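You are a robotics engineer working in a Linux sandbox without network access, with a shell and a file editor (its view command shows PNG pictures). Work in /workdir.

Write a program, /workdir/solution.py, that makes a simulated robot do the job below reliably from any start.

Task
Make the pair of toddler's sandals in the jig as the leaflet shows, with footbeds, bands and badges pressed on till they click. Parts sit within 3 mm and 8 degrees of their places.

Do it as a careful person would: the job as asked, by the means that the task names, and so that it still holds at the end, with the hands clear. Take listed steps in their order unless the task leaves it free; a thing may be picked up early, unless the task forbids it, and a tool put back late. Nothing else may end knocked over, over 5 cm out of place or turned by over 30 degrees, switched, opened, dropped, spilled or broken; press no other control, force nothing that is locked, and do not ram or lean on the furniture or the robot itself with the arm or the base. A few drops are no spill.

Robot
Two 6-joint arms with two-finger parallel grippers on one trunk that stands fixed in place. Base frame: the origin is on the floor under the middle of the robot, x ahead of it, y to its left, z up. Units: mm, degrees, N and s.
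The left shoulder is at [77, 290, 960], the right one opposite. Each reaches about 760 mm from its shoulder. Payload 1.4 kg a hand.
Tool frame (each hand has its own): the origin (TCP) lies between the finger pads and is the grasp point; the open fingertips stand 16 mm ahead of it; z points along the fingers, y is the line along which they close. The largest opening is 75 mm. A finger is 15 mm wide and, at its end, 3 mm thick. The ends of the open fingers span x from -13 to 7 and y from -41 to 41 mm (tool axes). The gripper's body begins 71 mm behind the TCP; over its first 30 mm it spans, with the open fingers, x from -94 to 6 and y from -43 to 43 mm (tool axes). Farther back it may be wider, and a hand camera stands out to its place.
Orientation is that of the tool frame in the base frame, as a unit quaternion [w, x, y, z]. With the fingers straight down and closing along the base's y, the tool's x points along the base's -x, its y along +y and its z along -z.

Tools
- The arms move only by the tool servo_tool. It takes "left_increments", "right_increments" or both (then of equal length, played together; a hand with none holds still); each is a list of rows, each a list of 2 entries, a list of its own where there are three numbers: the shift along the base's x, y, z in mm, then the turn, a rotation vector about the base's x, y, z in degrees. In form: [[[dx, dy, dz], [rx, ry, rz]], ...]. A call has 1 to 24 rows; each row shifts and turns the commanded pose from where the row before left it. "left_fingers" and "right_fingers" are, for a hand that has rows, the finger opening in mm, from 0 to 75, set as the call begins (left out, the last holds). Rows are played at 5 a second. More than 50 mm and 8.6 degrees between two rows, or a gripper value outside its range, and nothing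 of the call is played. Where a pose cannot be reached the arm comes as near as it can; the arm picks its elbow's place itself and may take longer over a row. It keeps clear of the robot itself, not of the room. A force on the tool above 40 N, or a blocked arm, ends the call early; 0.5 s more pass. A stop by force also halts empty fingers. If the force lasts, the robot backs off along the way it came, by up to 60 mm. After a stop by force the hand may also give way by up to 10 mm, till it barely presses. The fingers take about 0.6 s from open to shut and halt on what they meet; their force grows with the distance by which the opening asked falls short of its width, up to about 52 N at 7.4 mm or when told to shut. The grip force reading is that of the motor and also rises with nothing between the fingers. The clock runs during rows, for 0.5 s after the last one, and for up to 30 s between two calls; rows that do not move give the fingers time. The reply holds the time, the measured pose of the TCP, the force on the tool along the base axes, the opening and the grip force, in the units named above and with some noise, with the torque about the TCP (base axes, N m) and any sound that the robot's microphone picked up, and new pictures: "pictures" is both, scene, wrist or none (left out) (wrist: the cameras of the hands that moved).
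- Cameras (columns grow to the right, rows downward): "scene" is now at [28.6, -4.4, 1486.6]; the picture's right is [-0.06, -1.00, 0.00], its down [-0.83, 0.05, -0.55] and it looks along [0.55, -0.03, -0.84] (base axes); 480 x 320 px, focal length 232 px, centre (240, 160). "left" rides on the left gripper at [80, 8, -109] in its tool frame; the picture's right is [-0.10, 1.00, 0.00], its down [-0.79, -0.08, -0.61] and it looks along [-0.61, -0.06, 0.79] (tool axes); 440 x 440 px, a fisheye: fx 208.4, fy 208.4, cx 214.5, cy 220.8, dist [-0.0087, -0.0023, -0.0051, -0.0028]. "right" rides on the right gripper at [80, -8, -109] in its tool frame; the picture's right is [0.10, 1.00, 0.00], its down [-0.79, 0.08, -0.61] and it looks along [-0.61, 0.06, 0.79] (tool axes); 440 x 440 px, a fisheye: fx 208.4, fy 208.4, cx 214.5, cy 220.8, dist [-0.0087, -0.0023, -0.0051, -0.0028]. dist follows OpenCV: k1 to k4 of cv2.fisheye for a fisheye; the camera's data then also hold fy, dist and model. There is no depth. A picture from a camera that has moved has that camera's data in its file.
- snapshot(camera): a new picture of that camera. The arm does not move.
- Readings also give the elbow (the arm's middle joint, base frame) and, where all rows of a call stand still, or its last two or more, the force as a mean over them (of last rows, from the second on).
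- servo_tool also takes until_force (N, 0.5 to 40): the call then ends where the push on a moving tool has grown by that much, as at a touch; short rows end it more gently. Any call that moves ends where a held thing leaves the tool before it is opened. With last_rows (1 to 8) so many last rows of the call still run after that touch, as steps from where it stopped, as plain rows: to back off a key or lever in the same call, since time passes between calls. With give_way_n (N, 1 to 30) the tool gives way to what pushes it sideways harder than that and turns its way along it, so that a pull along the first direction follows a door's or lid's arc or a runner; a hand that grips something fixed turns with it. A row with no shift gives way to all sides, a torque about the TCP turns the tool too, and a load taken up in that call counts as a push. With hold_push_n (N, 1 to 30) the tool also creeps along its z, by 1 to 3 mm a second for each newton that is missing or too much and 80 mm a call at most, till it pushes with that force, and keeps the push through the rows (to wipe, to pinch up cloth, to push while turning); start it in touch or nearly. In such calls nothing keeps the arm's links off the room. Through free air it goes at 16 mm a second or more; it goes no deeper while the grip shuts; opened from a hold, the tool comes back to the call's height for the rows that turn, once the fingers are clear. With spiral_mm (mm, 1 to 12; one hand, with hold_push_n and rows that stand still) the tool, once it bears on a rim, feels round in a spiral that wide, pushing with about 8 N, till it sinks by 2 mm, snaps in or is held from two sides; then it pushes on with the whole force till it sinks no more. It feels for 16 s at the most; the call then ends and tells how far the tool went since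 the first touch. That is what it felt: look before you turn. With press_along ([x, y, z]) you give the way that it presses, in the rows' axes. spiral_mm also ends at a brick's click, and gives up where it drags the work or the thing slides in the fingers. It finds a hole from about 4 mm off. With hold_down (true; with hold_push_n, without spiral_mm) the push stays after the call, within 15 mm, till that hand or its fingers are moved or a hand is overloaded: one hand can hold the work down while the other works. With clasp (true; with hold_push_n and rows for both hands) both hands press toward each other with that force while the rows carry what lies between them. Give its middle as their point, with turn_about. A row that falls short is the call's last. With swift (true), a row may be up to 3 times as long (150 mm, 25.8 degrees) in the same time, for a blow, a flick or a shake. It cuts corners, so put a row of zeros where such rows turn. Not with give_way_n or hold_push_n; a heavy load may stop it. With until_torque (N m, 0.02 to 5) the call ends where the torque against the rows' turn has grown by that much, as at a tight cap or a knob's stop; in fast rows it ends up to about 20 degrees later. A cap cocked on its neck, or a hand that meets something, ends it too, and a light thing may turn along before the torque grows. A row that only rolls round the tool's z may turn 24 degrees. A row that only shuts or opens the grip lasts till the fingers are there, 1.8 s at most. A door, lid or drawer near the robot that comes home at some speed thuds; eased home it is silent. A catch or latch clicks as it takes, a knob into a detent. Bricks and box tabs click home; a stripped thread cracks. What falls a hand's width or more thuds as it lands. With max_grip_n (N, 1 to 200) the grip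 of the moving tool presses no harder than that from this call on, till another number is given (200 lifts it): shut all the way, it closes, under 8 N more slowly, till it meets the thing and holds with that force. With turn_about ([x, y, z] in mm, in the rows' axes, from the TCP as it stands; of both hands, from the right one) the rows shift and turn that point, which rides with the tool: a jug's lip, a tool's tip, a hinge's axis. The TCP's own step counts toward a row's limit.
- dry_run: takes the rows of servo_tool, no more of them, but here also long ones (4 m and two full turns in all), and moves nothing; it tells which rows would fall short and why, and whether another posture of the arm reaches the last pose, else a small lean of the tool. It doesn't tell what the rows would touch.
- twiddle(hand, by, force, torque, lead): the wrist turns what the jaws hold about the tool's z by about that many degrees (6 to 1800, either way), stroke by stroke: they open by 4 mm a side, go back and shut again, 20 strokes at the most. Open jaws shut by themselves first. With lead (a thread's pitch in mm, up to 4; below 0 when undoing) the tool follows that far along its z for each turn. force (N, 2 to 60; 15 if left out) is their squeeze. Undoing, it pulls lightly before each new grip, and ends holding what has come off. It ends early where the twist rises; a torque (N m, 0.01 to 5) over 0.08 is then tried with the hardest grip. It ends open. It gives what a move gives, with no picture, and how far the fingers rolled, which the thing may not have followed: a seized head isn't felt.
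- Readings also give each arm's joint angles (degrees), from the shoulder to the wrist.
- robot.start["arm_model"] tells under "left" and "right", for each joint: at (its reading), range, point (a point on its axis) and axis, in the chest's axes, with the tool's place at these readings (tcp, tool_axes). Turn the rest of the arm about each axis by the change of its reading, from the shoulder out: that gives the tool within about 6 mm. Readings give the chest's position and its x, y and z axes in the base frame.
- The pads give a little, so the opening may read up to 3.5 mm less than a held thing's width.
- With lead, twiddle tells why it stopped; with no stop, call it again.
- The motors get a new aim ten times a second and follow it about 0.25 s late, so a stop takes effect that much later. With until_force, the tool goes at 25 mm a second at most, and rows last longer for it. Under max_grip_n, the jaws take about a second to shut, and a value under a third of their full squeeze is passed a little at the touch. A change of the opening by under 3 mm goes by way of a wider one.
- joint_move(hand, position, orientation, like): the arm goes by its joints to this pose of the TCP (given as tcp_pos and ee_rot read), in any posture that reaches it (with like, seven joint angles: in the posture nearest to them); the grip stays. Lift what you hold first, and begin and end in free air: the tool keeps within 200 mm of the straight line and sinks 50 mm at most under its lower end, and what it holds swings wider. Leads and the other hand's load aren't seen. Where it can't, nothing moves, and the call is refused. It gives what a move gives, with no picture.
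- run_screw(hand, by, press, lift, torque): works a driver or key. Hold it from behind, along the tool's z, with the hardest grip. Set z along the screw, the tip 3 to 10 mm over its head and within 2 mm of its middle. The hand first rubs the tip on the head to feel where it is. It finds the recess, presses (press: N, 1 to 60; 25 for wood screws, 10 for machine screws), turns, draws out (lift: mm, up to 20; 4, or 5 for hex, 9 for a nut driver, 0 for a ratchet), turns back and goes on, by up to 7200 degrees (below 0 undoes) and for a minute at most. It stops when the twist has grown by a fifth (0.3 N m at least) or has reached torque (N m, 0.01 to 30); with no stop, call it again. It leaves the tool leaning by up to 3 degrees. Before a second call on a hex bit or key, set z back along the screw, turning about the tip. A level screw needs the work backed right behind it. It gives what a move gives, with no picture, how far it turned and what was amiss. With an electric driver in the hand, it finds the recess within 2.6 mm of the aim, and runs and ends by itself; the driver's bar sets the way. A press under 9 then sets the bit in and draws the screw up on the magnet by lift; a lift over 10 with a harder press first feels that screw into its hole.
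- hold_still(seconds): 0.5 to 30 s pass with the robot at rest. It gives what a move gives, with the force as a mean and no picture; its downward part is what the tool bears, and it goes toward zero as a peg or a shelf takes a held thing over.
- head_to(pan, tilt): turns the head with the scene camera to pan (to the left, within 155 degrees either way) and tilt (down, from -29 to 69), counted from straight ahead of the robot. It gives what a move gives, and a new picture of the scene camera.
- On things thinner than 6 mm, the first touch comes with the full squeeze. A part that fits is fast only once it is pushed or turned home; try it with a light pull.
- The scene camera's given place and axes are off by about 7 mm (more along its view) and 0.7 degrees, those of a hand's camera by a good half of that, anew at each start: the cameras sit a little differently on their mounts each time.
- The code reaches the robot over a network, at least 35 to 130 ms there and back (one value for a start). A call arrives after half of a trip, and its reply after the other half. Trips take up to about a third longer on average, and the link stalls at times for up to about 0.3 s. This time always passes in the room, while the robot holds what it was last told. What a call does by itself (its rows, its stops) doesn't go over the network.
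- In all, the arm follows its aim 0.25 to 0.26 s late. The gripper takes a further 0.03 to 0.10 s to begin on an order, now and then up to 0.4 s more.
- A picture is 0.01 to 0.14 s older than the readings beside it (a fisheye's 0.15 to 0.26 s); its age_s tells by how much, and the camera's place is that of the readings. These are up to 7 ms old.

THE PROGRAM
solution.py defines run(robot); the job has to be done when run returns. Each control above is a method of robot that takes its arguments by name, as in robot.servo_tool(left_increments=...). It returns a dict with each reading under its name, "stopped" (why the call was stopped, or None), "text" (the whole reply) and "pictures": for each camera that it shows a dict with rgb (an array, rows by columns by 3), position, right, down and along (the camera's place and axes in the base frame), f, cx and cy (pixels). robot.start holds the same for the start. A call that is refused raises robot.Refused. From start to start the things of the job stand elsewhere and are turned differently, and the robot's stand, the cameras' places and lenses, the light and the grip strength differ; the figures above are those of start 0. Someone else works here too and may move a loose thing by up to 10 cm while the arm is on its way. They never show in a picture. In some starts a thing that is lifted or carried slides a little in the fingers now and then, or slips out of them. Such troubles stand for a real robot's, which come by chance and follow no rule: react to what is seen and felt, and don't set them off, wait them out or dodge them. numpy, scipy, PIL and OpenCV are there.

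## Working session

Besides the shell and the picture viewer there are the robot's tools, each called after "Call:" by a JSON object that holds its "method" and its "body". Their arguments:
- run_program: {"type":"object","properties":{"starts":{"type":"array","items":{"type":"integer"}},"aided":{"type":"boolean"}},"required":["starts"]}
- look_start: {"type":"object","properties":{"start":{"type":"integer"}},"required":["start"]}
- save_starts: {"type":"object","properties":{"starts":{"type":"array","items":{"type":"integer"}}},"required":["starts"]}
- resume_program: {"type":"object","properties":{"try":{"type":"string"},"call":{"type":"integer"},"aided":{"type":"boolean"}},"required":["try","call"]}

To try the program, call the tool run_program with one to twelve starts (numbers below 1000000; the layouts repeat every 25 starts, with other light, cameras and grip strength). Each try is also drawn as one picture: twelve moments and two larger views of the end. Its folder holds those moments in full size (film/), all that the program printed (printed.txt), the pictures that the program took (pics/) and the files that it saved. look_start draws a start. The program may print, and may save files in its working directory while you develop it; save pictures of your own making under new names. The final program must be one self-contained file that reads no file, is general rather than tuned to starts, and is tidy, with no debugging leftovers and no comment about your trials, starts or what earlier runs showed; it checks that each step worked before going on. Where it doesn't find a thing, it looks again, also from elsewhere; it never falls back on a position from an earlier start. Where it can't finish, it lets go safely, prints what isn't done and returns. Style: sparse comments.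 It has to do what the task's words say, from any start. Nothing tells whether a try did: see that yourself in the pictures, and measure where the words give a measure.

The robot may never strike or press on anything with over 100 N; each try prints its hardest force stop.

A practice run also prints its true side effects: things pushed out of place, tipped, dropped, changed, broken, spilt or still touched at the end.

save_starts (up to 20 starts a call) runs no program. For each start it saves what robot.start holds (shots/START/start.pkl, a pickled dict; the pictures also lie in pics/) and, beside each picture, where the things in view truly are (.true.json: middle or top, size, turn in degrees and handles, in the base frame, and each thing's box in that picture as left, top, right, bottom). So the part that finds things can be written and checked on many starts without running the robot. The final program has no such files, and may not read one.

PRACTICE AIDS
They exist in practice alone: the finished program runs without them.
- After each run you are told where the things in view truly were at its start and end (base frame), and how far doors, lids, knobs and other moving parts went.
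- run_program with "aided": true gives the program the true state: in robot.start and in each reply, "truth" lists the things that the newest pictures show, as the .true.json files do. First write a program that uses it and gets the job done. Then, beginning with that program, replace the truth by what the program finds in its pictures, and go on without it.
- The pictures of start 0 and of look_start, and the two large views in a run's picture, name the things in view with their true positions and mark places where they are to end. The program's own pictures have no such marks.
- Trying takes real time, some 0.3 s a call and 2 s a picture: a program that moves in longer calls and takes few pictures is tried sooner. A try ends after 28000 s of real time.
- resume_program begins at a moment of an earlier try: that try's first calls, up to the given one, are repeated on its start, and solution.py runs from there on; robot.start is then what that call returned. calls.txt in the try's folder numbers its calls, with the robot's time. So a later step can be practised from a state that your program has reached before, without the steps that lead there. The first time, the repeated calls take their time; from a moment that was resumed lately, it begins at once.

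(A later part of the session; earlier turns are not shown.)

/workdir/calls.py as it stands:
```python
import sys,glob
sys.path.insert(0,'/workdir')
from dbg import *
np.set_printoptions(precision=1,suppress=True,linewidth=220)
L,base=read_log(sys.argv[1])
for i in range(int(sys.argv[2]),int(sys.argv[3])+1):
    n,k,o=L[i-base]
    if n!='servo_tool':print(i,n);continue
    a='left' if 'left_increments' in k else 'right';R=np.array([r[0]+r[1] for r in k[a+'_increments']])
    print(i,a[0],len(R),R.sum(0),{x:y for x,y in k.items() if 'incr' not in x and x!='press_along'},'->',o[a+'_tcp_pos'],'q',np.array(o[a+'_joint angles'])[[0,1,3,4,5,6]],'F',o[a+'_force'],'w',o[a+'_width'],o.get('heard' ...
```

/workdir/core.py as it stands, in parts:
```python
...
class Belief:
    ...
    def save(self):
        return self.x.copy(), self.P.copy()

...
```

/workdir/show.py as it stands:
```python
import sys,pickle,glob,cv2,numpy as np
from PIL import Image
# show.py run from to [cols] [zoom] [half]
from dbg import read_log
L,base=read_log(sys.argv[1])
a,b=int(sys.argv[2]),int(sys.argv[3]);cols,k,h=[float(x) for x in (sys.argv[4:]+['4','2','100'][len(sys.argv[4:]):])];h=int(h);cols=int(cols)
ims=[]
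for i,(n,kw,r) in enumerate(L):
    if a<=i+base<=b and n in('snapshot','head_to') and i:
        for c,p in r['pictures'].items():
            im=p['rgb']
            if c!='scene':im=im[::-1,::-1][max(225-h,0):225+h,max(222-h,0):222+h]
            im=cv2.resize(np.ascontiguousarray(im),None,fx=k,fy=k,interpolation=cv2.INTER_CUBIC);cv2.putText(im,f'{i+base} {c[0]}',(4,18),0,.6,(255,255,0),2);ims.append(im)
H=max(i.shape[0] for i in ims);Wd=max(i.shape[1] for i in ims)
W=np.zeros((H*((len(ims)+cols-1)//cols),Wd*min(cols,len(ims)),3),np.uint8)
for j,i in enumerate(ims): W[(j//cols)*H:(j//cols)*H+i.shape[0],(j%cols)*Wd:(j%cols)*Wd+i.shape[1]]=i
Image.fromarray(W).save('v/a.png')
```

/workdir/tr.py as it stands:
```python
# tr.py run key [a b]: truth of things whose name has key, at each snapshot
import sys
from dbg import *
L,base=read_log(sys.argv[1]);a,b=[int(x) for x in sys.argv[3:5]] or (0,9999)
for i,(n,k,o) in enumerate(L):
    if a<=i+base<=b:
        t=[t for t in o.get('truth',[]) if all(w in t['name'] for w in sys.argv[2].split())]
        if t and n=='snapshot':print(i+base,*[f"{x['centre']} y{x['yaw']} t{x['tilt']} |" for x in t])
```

```bash
cd /workdir; for s in 200 202 216 218 224 205 206 208 203 209; do echo "=== $s"; grep -E "^(DROP|hunt|the |that |there |no cam|GAVE|Trace|STUCK|.*Error)" runs/029_start$s/out.txt | cut -c1-170 | uniq -c | head -14; done
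```

```text
=== 200
      1 hunt left sole 4 0.95 0.94 [502.34 167.5  748.16] -108.0 [0. 0. 1.] [ 0.07 -0.02  1.  ]
      1 DROP left sole row 5 22 [519.44 161.01 811.72]
      1 the left arm did not get to its goal: the held thing left the tool (test)
      1 the left sole slipped out
      1 no camera gets a view of that place
      1 hunt left sole 4 0.93 0.94 [567.36 190.69 748.58] -94.0 [0. 0. 1.] [ 0.26 -0.01  0.97]
      1 DROP left squeaker row 20 27 [607.48  71.45 808.75]
      1 the left arm did not get to its goal: the held thing left the tool (test)
      1 the left squeaker slipped out
      1 hunt left squeaker 4 0.85 0.87 [603.09  90.27 748.15] 180.0 [0. 0. 1.] [ 0.16 -0.12  0.98]
      1 the left squeaker slipped out
      1 hunt left squeaker 4 0.92 0.93 [597.87  21.97 770.79] -169.0 [0. 0. 1.] [ 0.09 -0.07  0.99]
      1 hunt right squeaker 4 0.9 0.94 [ 402.02 -516.91  749.41] -9.0 [0. 0. 1.] [-0.15  0.08  0.98]
      1 hunt left footbed 4 0.96 0.97 [764.84 322.24 746.46] -97.0 [0. 0. 1.] [-0.02  0.01  1.  ]
=== 202
      1 the left light module has been moved
      1 the left squeaker is not where it was
      1 hunt left squeaker 4 0.86 0.93 [245.53 286.96 753.09] 149.96 [-0.23  0.08  0.97] [-0.23  0.08  0.97]
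      1 the left squeaker is not where it was
      1 hunt left squeaker 4 0.85 0.93 [245.33 286.98 754.21] 169.8 [-0.2   0.11  0.97] [-0.2   0.11  0.97]
      1 the left squeaker is not where it was
      1 hunt left squeaker 4 0.85 0.93 [245.49 286.95 753.17] 158.15 [-0.24  0.06  0.97] [-0.24  0.06  0.97]
      1 the left squeaker is not where it was
      1 hunt left squeaker 4 0.86 0.93 [245.51 286.95 753.16] 120.25 [-0.19  0.07  0.98] [-0.19  0.07  0.98]
      1 DROP right squeaker row 7 17 [353.09 -72.38 798.29]
      1 the left arm did not get to its goal: the held thing left the tool (test)
      1 the right squeaker slipped out
      1 hunt right squeaker 4 0.81 0.83 [ 355.22 -121.08  747.79] 26.0 [0. 0. 1.] [0.03 0.09 1.  ]
      1 DROP left high band row 7 26 [344.14 276.8  794.3 ]
=== 216
      1 the left sole is not where it was
      1 hunt left sole 4 0.72 0.79 [231.51  82.02 772.76] -95.41 [0.52 0.1  0.85] [0.52 0.1  0.85]
      1 the left sole is not where it was
      1 hunt left sole 4 0.77 0.79 [230.2   79.01 762.03] -95.5 [0. 0. 1.] [0.5  0.12 0.86]
      1 hunt left sole 4 0.86 0.87 [301.29  49.3  749.37] -101.5 [0. 0. 1.] [ 0.3  -0.05  0.95]
      1 the left squeaker has been moved
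      1 DROP left squeaker row 6 10 [416.55 -11.83 801.13]
      1 the left arm did not get to its goal: the held thing left the tool (test)
      1 the left squeaker slipped out
      1 hunt left squeaker 4 0.87 0.91 [418.22 -12.89 778.  ] -6.0 [0. 0. 1.] [-0.11  0.16  0.98]
      1 DROP right low band row 16 28 [ 487.54 -268.06  822.27]
      1 the right arm did not get to its goal: the held thing left the tool (test)
      1 the right low band slipped out
      1 hunt right low band 4 0.45 0.88 [ 453.89 -268.45  754.95] -168.74 [-0.99 -0.04  0.1 ] [-0.99 -0.04  0.1 ]
=== 218
      1 DROP left light module row 20 27 [506.     1.6  800.34]
      1 the left arm did not get to its goal: the held thing left the tool (test)
      1 the left light module slipped out
      1 hunt left light module 4 0.68 0.82 [530.51   8.15 766.44] 94.24 [0.8  0.54 0.27] [0.8  0.54 0.27]
      1 the left light module is not where it was
      1 hunt left light module 4 0.7 0.83 [530.7    8.58 765.08] 78.84 [0.82 0.51 0.26] [0.82 0.51 0.26]
      1 the left light module has been moved
      1 the left light module is not where it was
      1 hunt left light module 4 0.75 0.89 [532.16   8.09 762.24] -5.94 [0.84 0.5  0.2 ] [0.84 0.5  0.2 ]
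      1 hunt left light module 4 0.74 0.86 [526.71   7.15 761.74] -17.1 [0.88 0.4  0.24] [0.88 0.4  0.24]
      1 the left light module is not where it was
      1 hunt left light module 4 0.74 0.87 [526.92   7.65 761.9 ] -11.69 [0.88 0.4  0.27] [0.88 0.4  0.27]
      1 the left light module is not where it was
      1 hunt left light module 4 0.74 0.87 [526.15   8.21 762.48] -14.38 [0.87 0.41 0.29] [0.87 0.41 0.29]
=== 224
      1 hunt right sole 4 0.97 0.97 [ 514.38 -240.12  748.75] -167.5 [0. 0. 1.] [ 0.02 -0.    1.  ]
      1 DROP right sole row 3 20 [ 507.93 -247.4   806.46]
      1 the right arm did not get to its goal: the held thing left the tool (test)
      1 the right sole slipped out
      1 hunt right sole 4 0.98 0.97 [ 508.13 -249.14  748.66] -160.0 [0. 0. 1.] [ 0.02 -0.01  1.  ]
      1 DROP left squeaker row 9 18 [582.06 101.31 797.52]
      1 the left arm did not get to its goal: the held thing left the tool (test)
      1 the left squeaker slipped out
      1 hunt left squeaker 4 0.76 0.86 [590.39  87.09 748.81] 153.43 [ 0.47 -0.85 -0.24] [ 0.47 -0.85 -0.24]
      1 hunt left squeaker 4 0.76 0.86 [589.25  88.12 751.59] 63.5 [ 0.48 -0.87 -0.13] [ 0.48 -0.87 -0.13]
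      1 the left arm met something
      1 hunt left squeaker 4 0.76 0.86 [590.09  87.09 749.44] 120.96 [-0.49  0.86  0.15] [-0.49  0.86  0.15]
      1 the left squeaker needs another grasp
      1 hunt left squeaker 4 0.76 0.86 [589.87  87.19 749.57] 128.66 [ 0.49 -0.86 -0.16] [ 0.49 -0.86 -0.16]
=== 205
      1 hunt left sole 4 0.96 0.96 [592.31 351.48 749.65] -174.0 [0. 0. 1.] [0.   0.04 1.  ]
      1 DROP right squeaker row 18 31 [ 542.85 -213.37  772.76]
      1 the right arm did not get to its goal: the held thing left the tool (test)
      1 the right squeaker slipped out
      1 hunt right squeaker 4 0.91 0.93 [ 542.3  -212.13  749.22] 30.5 [0. 0. 1.] [-0.11  0.1   0.99]
      1 DROP right heel cushion row 16 21 [485.88 -86.82 809.4 ]
      1 the right arm did not get to its goal: the held thing left the tool (test)
      1 the right heel cushion slipped out
      1 hunt right heel cushion 4 0.9 0.94 [485.28 -81.02 774.35] 67.5 [0. 0. 1.] [-0.15  0.36  0.92]
      1 DROP left low band row 8 16 [468.31  81.86 846.51]
      1 the left arm did not get to its goal: the held thing left the tool (test)
      1 the left low band slipped out
      1 hunt left low band 4 0.67 0.75 [421.78 168.42 767.37] -141.54 [-0.59 -0.26  0.76] [-0.59 -0.26  0.76]
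      1 the left low band is not where it was
=== 206
      1 DROP left sole row 4 14 [536.8  113.03 791.83]
      1 the left arm did not get to its goal: the held thing left the tool (test)
      1 the left sole slipped out
      1 hunt left sole 4 0.96 0.97 [538.65 113.33 756.43] 3.0 [0. 0. 1.] [0.02 0.15 0.99]
      1 DROP right sole row 3 14 [ 510.21 -421.23  771.26]
      1 the right arm did not get to its goal: the held thing left the tool (test)
      1 the right sole slipped out
      1 hunt right sole 4 0.98 0.98 [ 510.82 -421.31  749.54] 146.0 [0. 0. 1.] [-0.01 -0.    1.  ]
      1 the left light module needs another grasp
      1 DROP left high band row 8 20 [444.02 134.67 815.18]
      1 the left arm did not get to its goal: the held thing left the tool (test)
      1 the left high band slipped out
      1 hunt left high band 4 0.54 0.89 [426.45 163.29 756.59] -171.97 [ 0.81 -0.59 -0.06] [ 0.81 -0.59 -0.06]
     17 the left high band is out of reach
=== 208
      1 the left arm did not get to its goal: stopped in row 9 (left hand): the held thing left the tool; the commanded pose is now the measured one
      1 the left light module slipped out
      1 hunt left light module 4 0.92 0.93 [403.13 279.38 751.27] 64.5 [0. 0. 1.] [0.14 0.01 0.99]
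      1 the left light module has been moved
      1 DROP left heel cushion row 2 22 [670.63  58.25 798.57]
      1 the left arm did not get to its goal: the held thing left the tool (test)
      1 the left heel cushion slipped out
      1 hunt left heel cushion 4 0.93 0.93 [671.96  58.04 747.7 ] -101.5 [0. 0. 1.] [ 0.08 -0.05  0.99]
      1 DROP left footbed row 9 21 [599.22 126.78 797.9 ]
      1 the left arm did not get to its goal: the held thing left the tool (test)
      1 the left footbed slipped out
      1 hunt left footbed 4 0.95 0.97 [586.78 102.53 757.83] -9.0 [0. 0. 1.] [-0.    0.22  0.97]
      1 DROP right low band row 19 26 [ 471.92 -258.    790.31]
      1 the right arm did not get to its goal: the held thing left the tool (test)
=== 203
      1 DROP left sole row 7 21 [439.79 131.68 773.51]
      1 the left arm did not get to its goal: the held thing left the tool (test)
      1 the left sole slipped out
      1 hunt left sole 4 0.98 0.98 [438.69 134.06 748.23] 129.0 [0. 0. 1.] [0.02 0.01 1.  ]
      1 DROP right sole row 1 15 [ 498.32 -296.83  781.73]
      1 the right arm did not get to its goal: the held thing left the tool (test)
      1 the right sole slipped out
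      1 hunt right sole 4 0.97 0.97 [ 499.13 -293.24  748.91] 7.5 [0. 0. 1.] [0.03 0.01 1.  ]
      2 the left heel cushion has been moved
      1 DROP right high band row 13 17 [ 434.01 -166.63  869.64]
      1 the right arm did not get to its goal: the held thing left the tool (test)
      1 the right high band slipped out
      1 hunt right high band 4 0.79 0.81 [ 434.73 -166.63  803.59] -178.5 [0. 0. 1.] [-0.02 -0.03  1.  ]
      1 DROP right flower badge row 9 19 [ 377.84 -116.19  852.93]
=== 209
      1 the left footbed has been moved
      1 hunt left footbed 4 0.97 0.98 [562.66 292.77 752.92] -101.5 [0. 0. 1.] [ 0.01 -0.02  1.  ]
      1 DROP left footbed row 3 14 [536.68 250.87 775.06]
      1 the left arm did not get to its goal: the held thing left the tool (test)
      1 the left footbed slipped out
      1 hunt left footbed 4 0.95 0.98 [536.6  248.68 746.36] -103.0 [0. 0. 1.] [-0.04  0.03  1.  ]
      1 DROP left low band row 19 33 [502.14 104.43 789.57]
      1 the left arm did not get to its goal: the held thing left the tool (test)
      1 the left low band slipped out
      1 hunt left low band 4 0.88 0.87 [500.17 102.5  761.99] -178.5 [0. 0. 1.] [-0.02  0.01  1.  ]
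      1 DROP right flower badge row 10 19 [ 394.36 -132.78  856.76]
      1 the right arm did not get to its goal: the held thing left the tool (test)
      1 the right flower badge slipped out
      1 hunt right flower badge 4 0.87 0.91 [ 391.04 -111.08  755.14] 135.5 [0. 0. 1.] [-0.2  -0.89  0.41]
```

```bash
cd /workdir; cat > lg2.sh <<'EOF'
# lg2.sh run_start from_regex count : fuller log
grep -v -E "^(watch|   #.*force$|   near|survey|the .* arm did not get to its goal: the held)" runs/${1/_/_start}/out.txt | sed -n "/$2/,\$p" | head -${3:-30} | cut -c1-${4:-150} | uniq -c | sed 's/^ *1 //; s/  */ /g'
EOF
bash lg2.sh 029_202 "checkpoint.*left squeaker" 34; python3 tr.py 029_202 squeaker 120 175 | cut -c1-60 | uniq -f1; echo; bash lg2.sh 029_216 "checkpoint.*left sole" 22
```

```text
== checkpoint 140 left squeaker
plan left squeaker left 12 15.5 5 False
confirm left squeaker 0.83 [246.89 285.29 748. ] tint 0.92272115
touch 0.97
confirm left squeaker 0.6 [246.71 286.13 748. ] tint 0.0
resight left squeaker []
the left squeaker is not where it was
hunt left squeaker 4 0.86 0.93 [245.53 286.96 753.09] 149.96 [-0.23 0.08 0.97] [-0.23 0.08 0.97]
plan left squeaker left 12 15.5 5 False
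confirm left squeaker 0.73 [246.02 288.17 752.65] tint 0.1843219
confirm left squeaker 0 [246.02 288.17 752.65] tint 0.0
resight left squeaker []
the left squeaker is not where it was
hunt left squeaker 4 0.85 0.93 [245.33 286.98 754.21] 169.8 [-0.2 0.11 0.97] [-0.2 0.11 0.97]
confirm left squeaker 0.86 [245.72 286.58 754.23] tint 0.9902557
plan left squeaker left 12 15.5 5 False
confirm left squeaker 0.72 [246.04 287.04 753.35] tint 9.43906e-05
resight left squeaker []
the left squeaker is not where it was
hunt left squeaker 4 0.85 0.93 [245.49 286.95 753.17] 158.15 [-0.24 0.06 0.97] [-0.24 0.06 0.97]
plan left squeaker left 12 15.5 5 False
confirm left squeaker 0.73 [246.48 287.62 752.93] tint 0.11127086
resight left squeaker []
the left squeaker is not where it was
hunt left squeaker 4 0.86 0.93 [245.51 286.95 753.16] 120.25 [-0.19 0.07 0.98] [-0.19 0.07 0.98]
plan left squeaker left 4 15.5 5 False
confirm left squeaker 0.85 [245.64 287.8 752.87] tint 0.91771203
confirm left squeaker 0.71 [245.76 287.81 752.7 ] tint 0.46380123
grip 14.7 15.5 [ 0.46 0.08 0.43 -0.04 -0.32 0.17]
refit left squeaker 0.89 None [ 0.31 -0.24 0.14 0.15 0.08 -0.01]
refit left squeaker 0.95 None [ 0.31 -0.24 0.14 0.15 0.08 -0.01]
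 miss [-0.86 1. 4.15 0.25 0.14 0.19] 4.19 [ 0.6 -0.8 3.1] 0 5.02
 miss [-0.77 0.96 4.54 0.22 0.03 0.22] 4.57 [-0.2 -0.2 2. ] 0 5.39
 miss [-0.93 0.6 4.19 -0.17 -0.1 -0.16] 4.22 [ 1.5 -0.9 3.1] 0 5.01
142 [260.0, 288.0, 748.0] y-100.0 t0 |
149 [260.0, 288.0, 748.0] y-100.0 t0 | [265.0, -123.0, 748.0
151 [260.0, 288.0, 748.0] y-100.0 t0 |
155 [260.0, 288.0, 748.0] y-100.0 t0 | [265.0, -123.0, 748.0
157 [260.0, 288.0, 748.0] y-100.0 t0 |
162 [260.0, 288.0, 748.0] y-100.0 t0 | [265.0, -123.0, 748.0
164 [260.0, 288.0, 748.0] y-100.0 t0 |
166 [260.0, 288.0, 748.0] y-100.0 t0 | [265.0, -123.0, 748.0
172 [260.0, 288.0, 748.0] y-100.0 t0 |
175 [260.0, 288.0, 748.0] y-100.0 t0 | [265.0, -123.0, 748.0

== checkpoint 48 left sole
confirm left sole 0.36 [235.61 94.56 749. ] tint 0.7702593
resight left sole [(np.float64(0.65), np.float64(2.48), array([224.79, 64.01, 740. ]))]
confirm left sole 0.14 [229.86 70.34 749. ] tint 0.8077992
the left sole is not where it was
hunt left sole 4 0.72 0.79 [231.51 82.02 772.76] -95.41 [0.52 0.1 0.85] [0.52 0.1 0.85]
plan left sole left 12 64.5 5 False
confirm left sole 0.38 [232.62 83.06 771.03] tint 0.7720018
resight left sole [(np.float64(0.68), np.float64(1.56), array([211.82, 61.9 , 740. ]))]
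confirm left sole 0.17 [212.87 67.77 749. ] tint 0.8687274
the left sole is not where it was
hunt left sole 4 0.77 0.79 [230.2 79.01 762.03] -95.5 [0. 0. 1.] [0.5 0.12 0.86]
confirm left sole 1.0 [233.3 80.1 757.89] tint 0.6851617
drag left sole left [ 88.05 -51.48 0. ] [292.52 21.97 748.9 ] -52.86 [ 53.07 20.26 132.51 12.65 71.8 -46.92]
confirm left sole 0.75 [233.43 80.26 757.31] tint 0.6639653
dragged [-5.1 5.2 8.4] 755.39
hunt left sole 4 0.86 0.87 [301.29 49.3 749.37] -101.5 [0. 0. 1.] [ 0.3 -0.05 0.95]
apart left sole [(True, np.float64(0.854)), (False, np.float64(0.815))]
confirm left sole 0.96 [301.63 49.71 749.08] tint 0.76843214
plan left sole left 12 64.5 5 False
confirm left sole 0.97 [301.82 50.01 749.04] tint 0.7997103
confirm left sole 0.98 [302.01 50.1 748.98] tint 0.72994965
```

```bash
cd /workdir; python3 calls.py 029_202 141 149 | cut -c1-190; python3 show.py 029_202 141 166 4 1 180; cp v/a.png v/b.png; python3 show.py 029_216 49 66 4 1 180; python3 -c "
from PIL import Image
a=Image.open('/workdir/v/b.png');b=Image.open('/workdir/v/a.png');c=Image.new('RGB',(a.width,720+b.height));c.paste(a,(0,0));c.paste(b,(0,720));c.save('/workdir/v/a.png')"
```

```text
141 l 15 [-215.5  185.5  -15.9    2.    -1.3  -59.8] {'left_fingers': 33.5} -> [259.6, 291.2, 799.4] q [  3.3  -2.7 151.7  21.7  78.6 -55.4] F [-0.1, -0.7, 2.0] w 33.9  
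142 snapshot
143 l 3 [ -0.7  -4.2 -20.8   0.   -0.2  -0.7] {'until_force': 14} -> [257.2, 285.3, 779.5] q [  5.1   1.5 154.5  14.2  78.7 -54.8] F [-0.2, 0.4, 0.6] w 33.9  
144 l 24 [  0.    0.  -35.5   0.    0.    0. ] {'until_force': 6} -> [257.5, 286.7, 758.3] q [  4.6   7.8 155.9   6.7  78.7 -55. ] F [0.5, -0.8, 1.5] w 33.9  stopped in row 15 
145 l 17 [  0.    0.  -24.7   0.    0.    0. ] {'until_force': 9} -> [257.5, 286.9, 758.2] q [  4.5   7.9 155.9   6.7  78.7 -55. ] F [0.9, -1.4, 1.7] w 33.9  stopped in row 3 (
146 snapshot
147 l 4 [ 0.  0. 30.  0.  0.  0.] {} -> [258.0, 286.8, 786.3] q [  4.6  -0.2 153.7  16.8  78.7 -55. ] F [0.2, -0.4, -1.5] w 33.9  
148 l 8 [ -2.6   1.  117.1   1.6   3.9  31.2] {'left_fingers': 75.0} -> [256.7, 287.7, 904.4] q [  4.6 -15.  133.9  51.2  85.  -24.5] F [0.9, 0.7, -1.4] w 74.7  
149 snapshot
```

View /workdir/v/a.png

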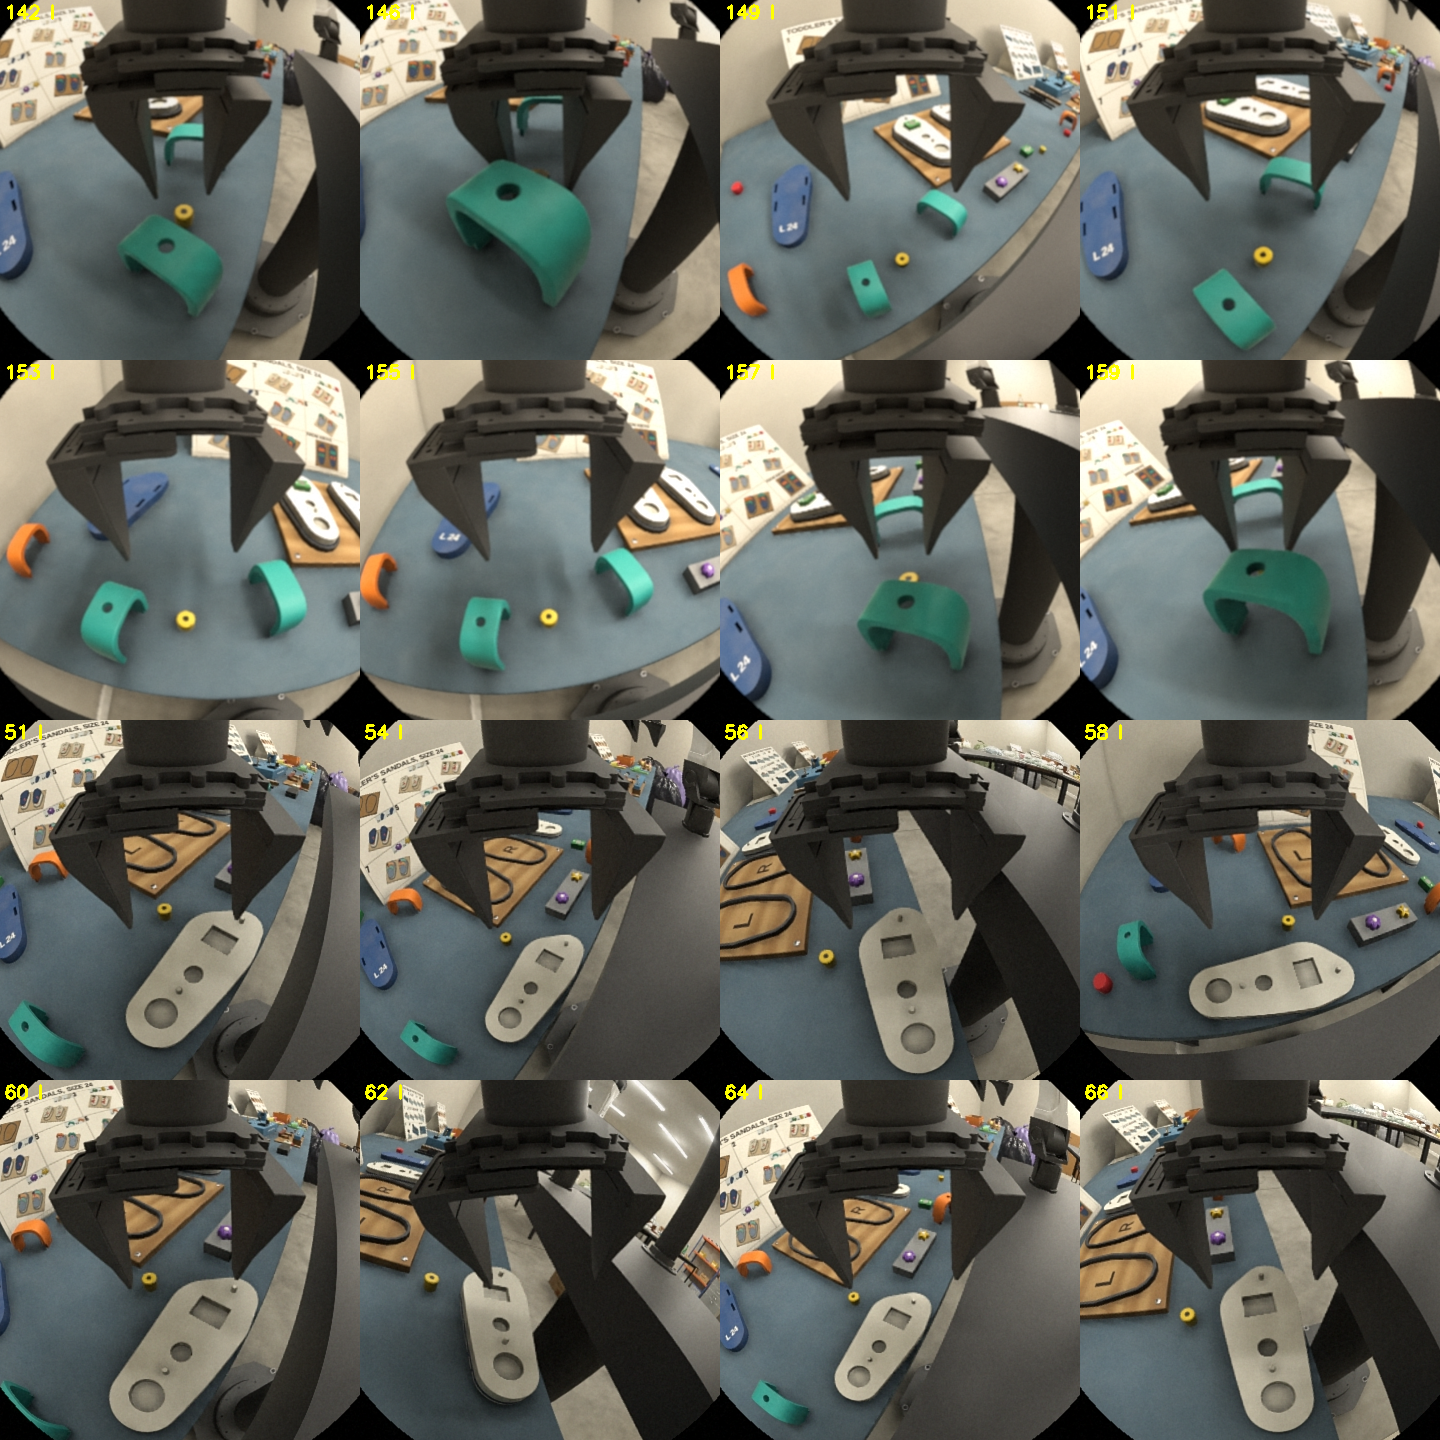

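```bash
cd /workdir; bash lg2.sh 029_216 "DROP right low" 12; python3 tr.py 029_216 "teal low" 380 999| cut -c1-60 | uniq -f1|tail -2;echo; bash lg2.sh 029_218 "DROP left light" 30;  python3 tr.py 029_218 "light" 130 999| cut -c1-45 | uniq -f1|tail -12; echo; bash lg2.sh 029_224 "DROP left sq" 36;python3 tr.py 029_224 "squeaker" 200 999| cut -c1-45 | uniq -f1|tail -5
```

```text
DROP right low band row 16 28 [ 487.54 -268.06 822.27]
the right low band slipped out
hunt right low band 4 0.45 0.88 [ 453.89 -268.45 754.95] -168.74 [-0.99 -0.04 0.1 ] [-0.99 -0.04 0.1 ]
plan right low band right -33 69 5 (array([ 452.07, -285.94, 740. ]), np.float64(119.99999999999999))
confirm right low band 0.86 [ 454.35 -269.63 753.14] tint 0.93651855
the right low band needs another grasp
confirm right low band 0.8 [ 455. -269.32 752.95] tint 0.7447737
the right low band is out of reach
confirm right low band 0.88 [ 454.92 -269.69 752.93] tint 0.7972382
the right low band is out of reach
confirm right low band 0.91 [ 455.08 -269.53 752.8 ] tint 0.8366258
the right low band is out of reach
380 [443.0, -283.0, 754.0] y-87.0 t90 |

DROP left light module row 20 27 [506. 1.6 800.34]
the left light module slipped out
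hunt left light module 4 0.68 0.82 [530.51 8.15 766.44] 94.24 [0.8 0.54 0.27] [0.8 0.54 0.27]
confirm left light module 0.68 [530.3 8.94 766.15] tint 0.8656906
drag left light module left [-68.74 75.36 0. ] [502.62 65.08 763.99] -28.06 [ 31.49 55.04 70.51 19.92 80.72 -10.8 ]
confirm left light module 0.46 [530.85 9. 765.53] tint 0.87115777
resight left light module [(np.float64(0.75), np.float64(3.48), array([543.02, -8.19, 739.7 ]))]
confirm left light module 0.41 [546.55 -12.9 747.71] tint 0.70818603
the left light module is not where it was
hunt left light module 4 0.7 0.83 [530.7 8.58 765.08] 78.84 [0.82 0.51 0.26] [0.82 0.51 0.26]
confirm left light module 0.71 [530.27 9.9 764.72] tint 0.8249958
drag left light module left [-11.55 71.07 0. ] [523.89 45.78 762.68] -168.59 [ 27.4 60.79 56.71 39.36 62.4 -45.35]
confirm left light module 0.6 [530.03 9.89 764.29] tint 0.6034393
resight left light module [(np.float64(0.84), np.float64(2.97), array([530.55, -16.26, 739.7 ]))]
confirm left light module 0.68 [531.46 -17.13 747.7 ] tint 0.7971639
the left light module has been moved
confirm left light module 0.15 [531.51 -17.23 747.7 ] tint 0.00031801566
resight left light module [(np.float64(0.73), np.float64(3.09), array([547.4 , -0.02, 739.7 ]))]
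confirm left light module 0.29 [546.77 -0.09 747.7 ] tint 0.682895
the left light module is not where it was
hunt left light module 4 0.75 0.89 [532.16 8.09 762.24] -5.94 [0.84 0.5 0.2 ] [0.84 0.5 0.2 ]
confirm left light module 0.78 [531.49 9.53 761.9 ] tint 0.7519447
drag left light module left [-4.52 41.76 0. ] [518.25 16.59 760.3 ] 40.86 [ 24.7 62.58 61.6 28.16 52.4 -47.34]
confirm left light module 0.7 [530.08 9.62 762.89] tint 0.6195212
dragged [ 3.9 -1.9 -1.5] 755.96
hunt left light module 4 0.74 0.86 [526.71 7.15 761.74] -17.1 [0.88 0.4 0.24] [0.88 0.4 0.24]
confirm left light module 0.7 [527.33 8.47 761.73] tint 0.74444
drag left light module left [ 5.37 41.65 0. ] [517.6 16.22 759.73] 30.57 [ 22.42 69.79 48.76 42.79 40.15 -64.1 ]
confirm left light module 0.49 [526.12 8.98 763.15] tint 0.60905766
resight left light module [(np.float64(0.64), np.float64(3.39), array([507.58, -31.96, 739.7 ]))]
130 [633.0, 342.0, 748.0] y-71.0 t0 | [318.0,
147 [531.0, 0.0, 763.0] y-58.0 t90 | [318.0, 
193 [525.0, 0.0, 763.0] y-64.0 t90 | [318.0, 
313 [516.0, 1.0, 763.0] y-54.0 t90 | [318.0, 

DROP left squeaker row 9 18 [582.06 101.31 797.52]
the left squeaker slipped out
hunt left squeaker 4 0.76 0.86 [590.39 87.09 748.81] 153.43 [ 0.47 -0.85 -0.24] [ 0.47 -0.85 -0.24]
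confirm left squeaker 0.99 [590.83 88.59 748.58] tint 1.0
drag left squeaker left [-93.8 40.07 0. ] [525.4 111.76 750.49] -9.12 [23.32 69.5 41.85 46.68 91.08 -2.9 ]
confirm left squeaker 0.98 [590.75 88.62 748.54] tint 1.0
dragged [ 2.8 -0.9 -1.2] 759.73
hunt left squeaker 4 0.76 0.86 [589.25 88.12 751.59] 63.5 [ 0.48 -0.87 -0.13] [ 0.48 -0.87 -0.13]
confirm left squeaker 0.99 [589. 89.62 751.17] tint 0.9999848
drag left squeaker left [-58.55 83.52 0. ] [542.8 144.15 752.21] -34.54 [ 20.38 55.86 73.71 20.92 71.77 -32.51]
confirm left squeaker 0.93 [590.54 88.99 748.75] tint 1.0
the left arm met something
confirm left squeaker 0.99 [590.73 88.76 748.5 ] tint 1.0
drag left squeaker left [-61.59 81.3 0. ] [542.27 141.78 749.6 ] -30.96 [ 18.71 51.88 87.85 1.13 67.19 -28.51]
confirm left squeaker 0.89 [590.77 88.71 748.37] tint 0.99999994
dragged [ 2. -0.5 -0.6] 748.08
hunt left squeaker 4 0.76 0.86 [590.09 87.09 749.44] 120.96 [-0.49 0.86 0.15] [-0.49 0.86 0.15]
confirm left squeaker 1.0 [590.74 88.85 749.27] tint 1.0
plan left squeaker left -33 15.5 5 (array([420.44, 89.65, 740. ]), np.float64(0.0))
confirm left squeaker 0.85 [591.41 88.52 748.16] tint 0.99981135
the left squeaker needs another grasp
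confirm left squeaker 0.96 [591.32 88.48 748.09] tint 1.0
drag left squeaker left [-96.29 33.64 0. ] [526.57 128.05 746.95] -117.27 [22.48 69.15 43.07 45.81 92.24 -0.14]
confirm left squeaker 0.96 [591.29 88.52 748.1 ] tint 1.0
dragged [ 2.7 -1.3 -1.5] 757.02
hunt left squeaker 4 0.76 0.86 [589.87 87.19 749.57] 128.66 [ 0.49 -0.86 -0.16] [ 0.49 -0.86 -0.16]
confirm left squeaker 0.99 [590.28 89.06 749.33] tint 1.0
drag left squeaker left [-88.46 50.79 0. ] [524.8 125.03 750.64] 20.69 [23.53 67.23 46.18 44.81 88.64 -8.99]
confirm left squeaker 0.99 [590.39 89. 749.03] tint 0.9999446
dragged [ 2.1 -1.8 -1.3] 761.39
hunt left squeaker 4 0.74 0.85 [589.99 87.08 749.24] 146.31 [ 0.47 -0.85 -0.25] [ 0.47 -0.85 -0.25]
confirm left squeaker 0.98 [590.39 88.73 748.99] tint 1.0
drag left squeaker left [-87.69 52.1 0. ] [529.28 121.02 750.98] -19.5 [ 23.04 69.51 41.69 47.07 88.14 -10.26]
confirm left squeaker 0.98 [590.54 88.71 748.72] tint 1.0
dragged [ 3. -1.6 -1.5] 759.47
hunt left squeaker 4 0.75 0.84 [590.29 86.98 748.96] 80.65 [ 0.41 -0.89 -0.2 ] [ 0.41 -0.89 -0.2 ]
444 [592.0, 80.0, 748.0] y-115.0 t90 |
453 [592.0, 80.0, 748.0] y-115.0 t90 | [400.0
455 [592.0, 80.0, 748.0] y-115.0 t90 |
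478 [596.0, 79.0, 748.0] y-105.0 t90 | [400.0
480 [596.0, 79.0, 748.0] y-105.0 t90 |
```

```bash
cd /workdir; bash lg2.sh 029_205 "DROP left low" 22; python3 tr.py 029_205 "orange low" 480 999| cut -c1-60 | uniq -f1|tail -4;echo; bash lg2.sh 029_208 "checkpoint.*star" 24;  python3 tr.py 029_208 "star" 400 999| cut -c1-45 | uniq -f1|tail -6; echo; bash lg2.sh 029_203 "DROP right flow" 40;python3 tr.py 029_203 "flower" 520 999| cut -c1-45 | uniq -f1|head -12
```

```text
DROP left low band row 8 16 [468.31 81.86 846.51]
the left low band slipped out
hunt left low band 4 0.67 0.75 [421.78 168.42 767.37] -141.54 [-0.59 -0.26 0.76] [-0.59 -0.26 0.76]
plan left low band left 12 69 5 (array([436.69, 226.72, 740. ]), np.float64(160.0))
confirm left low band 0.28 [420.42 166.73 768.05] tint 0.3093984
resight left low band []
the left low band is not where it was
hunt left low band 4 0.7 0.73 [420.53 163.9 765.37] 33.73 [-0.24 -0.2 0.95] [-0.24 -0.2 0.95]
confirm left low band 0.65 [419.55 165.7 765.84] tint 0.8533555
resight left low band [(np.float64(0.77), np.float64(2.57), array([416.47, 161.74, 740. ]))]
confirm left low band 0.5 [415.13 162.46 763.02] tint 0.83978516
plan left low band left 34 69 5 False
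confirm left low band 0.09 [415.19 162.63 763.12] tint 0.49448675
resight left low band [(np.float64(0.44), np.float64(4.17), array([387.51, 144.19, 740. ]))]
the left low band is not where it was
hunt left low band 4 0.66 0.72 [421.35 163.87 763.64] -144.5 [-0.47 -0.33 0.82] [-0.47 -0.33 0.82]
plan left low band left 12 69 5 (array([383.82, 122.78, 740. ]), np.float64(160.0))
confirm left low band 0.21 [420.15 165.82 765.44] tint 0.35586843
resight left low band []
the left low band is not where it was
hunt left low band 4 0.7 0.74 [418.17 163.31 763.41] -146.0 [-0.14 -0.1 0.98] [-0.14 -0.1 0.98]
plan left low band left 34 69 5 False
482 [376.0, 155.0, 763.0] y137.0 t0 |
508 [440.0, 181.0, 762.0] y-61.0 t180 |

== checkpoint 462 left star badge
plan left star badge right 28 20.25 5 False
confirm left star badge 0.72 [370.6 -77.36 758.5 ] tint 0.8963647
touch 2.57
confirm left star badge 0.79 [370.67 -78.82 758.47] tint 0.9090523
grip 18.8 20.25 [-0.23 -0.19 0.4 -0.13 -0.09 0.23]
refit left star badge 0.81 None [-0.21 -0.14 -0.1 -0.15 -0.26 0.16]
refit left star badge 0.68 None [-0.21 -0.14 -0.1 -0.15 -0.26 0.16]
 miss [-0.12 0.23 1.09 0.08 0.12 0.39] 1.12 [-4.8 -2.6 -1.2] 1 2.02
refit left star badge 0.85 None [ 0.06 0.12 0.11 0.02 0.01 -0.07]
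inspect left star badge 0.85 0.2 [ 0.06 0.13 0.11 0.02 0.01 -0.07]
== checkpoint 481 right flower badge
plan right flower badge right 20 22.0 5 False
confirm right flower badge 0.8 [370.91 -16.42 758.49] tint 0.91816753
touch 1.76
confirm right flower badge 0.76 [371.17 -16.54 758.44] tint 0.9252257
grip 20.4 22.0 [ 0.77 -0.34 0.42 0.13 -0.21 0.13]
refit right flower badge 0.83 None [-0.53 -0.07 -0.3 0.06 -0.09 -0.16]
refit right flower badge 0.86 None [-0.54 -0.07 -0.31 0.06 -0.09 -0.16]
 miss [-0.56 -0.63 1.37 -0.22 0.06 0.27] 1.41 [-0.8 -0.6 0.2] 1 2.0
refit right flower badge 0.76 None [ 0.02 -0.31 -0.21 0.01 -0. 0.08]
inspect right flower badge 0.76 0.42 [ 0.01 -0.34 -0.22 0.01 -0. 0.08]
== checkpoint 501 end
ended 03:31:59 cpu 141.753420859
419 [365.0, -81.0, 759.0] y-90.0 t0 |
474 [532.0, 11.0, 862.0] y-91.0 t1 |
476 [531.0, 9.0, 842.0] y-91.0 t0 |
481 [532.0, 10.0, 832.0] y-91.0 t0 |

DROP right flower badge row 9 19 [ 377.84 -116.19 852.93]
 # 445 heard: thud
the right flower badge slipped out
hunt right flower badge 4 0.91 0.91 [ 377.69 -115.76 760.11] -120.0 [0. 0. 1.] [-0.06 -0.07 1. ]
plan right flower badge right 12 22.0 5 False
confirm right flower badge 0.84 [ 376.72 -114.34 758.49] tint 0.9359996
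touch -5.1
confirm right flower badge 0.45 [ 376.76 -113.29 758.57] tint 0.7682349
resight right flower badge [(np.float64(0.86), np.float64(5.15), array([ 375.93, -111.68, 751. ]))]
confirm right flower badge 0.74 [ 376.41 -110.41 758.5 ] tint 0.84957576
grip 20.8 22.0 [ 0.16 -0.58 0.6 -0.23 -0.1 0.14]
refit right flower badge 0.52 (7, 0) [ 0.8 0.39 -0.75 -0.37 -0. 0.17]
refit right flower badge 0.54 None [ 0.8 0.38 -0.73 -0.37 -0. 0.17]
 miss [ 0.26 1.23 2.24 -0.07 -0.03 0.22] 2.25 [-1.9 -1.3 1.6] 0 2.6
 pushed [ 0.29 1. -0.08 -0.03 -0.17 0.18] -0.05 [-0.9 -0.1 17.4] 0
refit right flower badge 0.49 None [ 0.88 0.65 0.01 -0.01 0.04 -0.09]
inspect right flower badge 0.49 1.18 [ 0.93 0.68 -0.01 -0.02 0.05 -0.08]
the right flower badge is not home
confirm right flower badge 0.21 [533.81 -86.5 758.5 ] tint 0.0
resight right flower badge []
the right flower badge is not where it was
the right flower badge is not in sight
plan right flower badge right 12 22.0 5 False
confirm right flower badge 0 [ 542.85 -368.77 758.5 ] tint 0.0
resight right flower badge []
the right flower badge is not where it was
confirm right flower badge 0.13 [532.94 -86.28 758.5 ] tint 0.0
resight right flower badge [(np.float64(0.83), np.float64(0.0), array([ 441. , -236.95, 751. ]))]
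the right flower badge is not where it was
plan right flower badge right 12 22.0 5 False
confirm right flower badge 0 [ 421.31 -412.19 758.5 ] tint 0.0
resight right flower badge []
the right flower badge is not where it was
plan right flower badge right 20 22.0 5 False
confirm right flower badge 0 [ 541.31 -370.04 758.5 ] tint 0.0
resight right flower badge []
the right flower badge is not where it was
confirm right flower badge 0.28 [532.75 -86.43 758.5 ] tint 0.0
resight right flower badge []
the right flower badge is not where it was
520 [437.0, -164.0, 838.0] y-91.0 t0 |
```

```bash
cd /workdir; bash lg2.sh 029_209 "DROP right flow" 44 130 | grep -v "^refit\|^confirm"; python3 tr.py 029_209 "flower" 560 999| cut -c1-45 | uniq -f1|head -12; python3 tr.py 029_203 "flower" 440 530| cut -c1-45 | uniq -f1; python3 show.py 029_203 447 485 6 1.2 100
```

```text
DROP right flower badge row 10 19 [ 394.36 -132.78 856.76]
the right flower badge slipped out
hunt right flower badge 4 0.87 0.91 [ 391.04 -111.08 755.14] 135.5 [0. 0. 1.] [-0.2 -0.89 0.41]
plan right flower badge right 4 22.0 5 False
grip 20.6 22.0 [-0.53 -0.66 -0. -0.02 -0.03 0.02]
 miss [ 0.3 0.28 2.19 -0.03 0.13 -0.23] 2.21 [-2. 0. 2.1] 0 3.6
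 pushed [ 0.08 0.6 -0.32 0.08 0.13 -0.23] -0.29 [ 0.2 -0.1 16. ] 0
inspect right flower badge 0.95 1.22 [ 0.97 0.53 0.43 -0.01 0.04 -0.15]
pressed right flower badge [22.41 27.96 95.69 41.02 91.13 0.49] [-0.2 -0.2 23.6] 0
inspect right flower badge 0.95 1.54 [ 1.01 1. 0.52 -0.03 0.03 -0.09]
the right flower badge is not home
resight right flower badge []
the right flower badge is not where it was
the right flower badge is not in sight
plan right flower badge right 12 22.0 5 False
resight right flower badge []
the right flower badge is not where it was
hunt right flower badge 4 0.63 0.63 [ 437.11 -167.9 830.12] 121.0 [0. 0. 1.] [-0.05 -0.83 0.56]
plan right flower badge right 12 22.0 5 False
grip 21.0 22.0 [ 0.28 -1.13 -0.35 -0.05 0.01 0.07]
 miss [ 0.95 -0.86 -0.03 -0.05 -0.21 -0.27] 0.01 [-0.1 0. 2.2] 0 0.19
 pushed [ 0.74 -0.63 -2.26 0.05 -0.24 -0.14] -2.21 [-1.5 -0.8 16.6] 0
inspect right flower badge 0.9 2.74 [ 0.91 1.23 2.08 -0.24 -0.01 0.95]
pressed right flower badge [ 24.35 27.37 96.56 42.54 86.07 -42.03] [-0.8 -0.9 22.4] 0
inspect right flower badge 0.85 1.66 [ 1.63 -0.01 0.19 -0. 0.05 0.03]
the right flower badge is not home
plan right flower badge right 12 22.0 5 False
resight right flower badge []
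562 [432.0, -161.0, 838.0] y-29.0 t180 |
622 [429.0, -159.0, 864.0] y-148.0 t180 |
624 [429.0, -162.0, 852.0] y-149.0 t180 |
631 [433.0, -161.0, 838.0] y-149.0 t180 |
641 [433.0, -162.0, 838.0] y-149.0 t180 |
447 [376.0, -110.0, 760.0] y-89.0 t0 |
465 [434.0, -164.0, 863.0] y-91.0 t0 |
467 [436.0, -167.0, 850.0] y-91.0 t0 |
476 [437.0, -164.0, 838.0] y-91.0 t0 |
```

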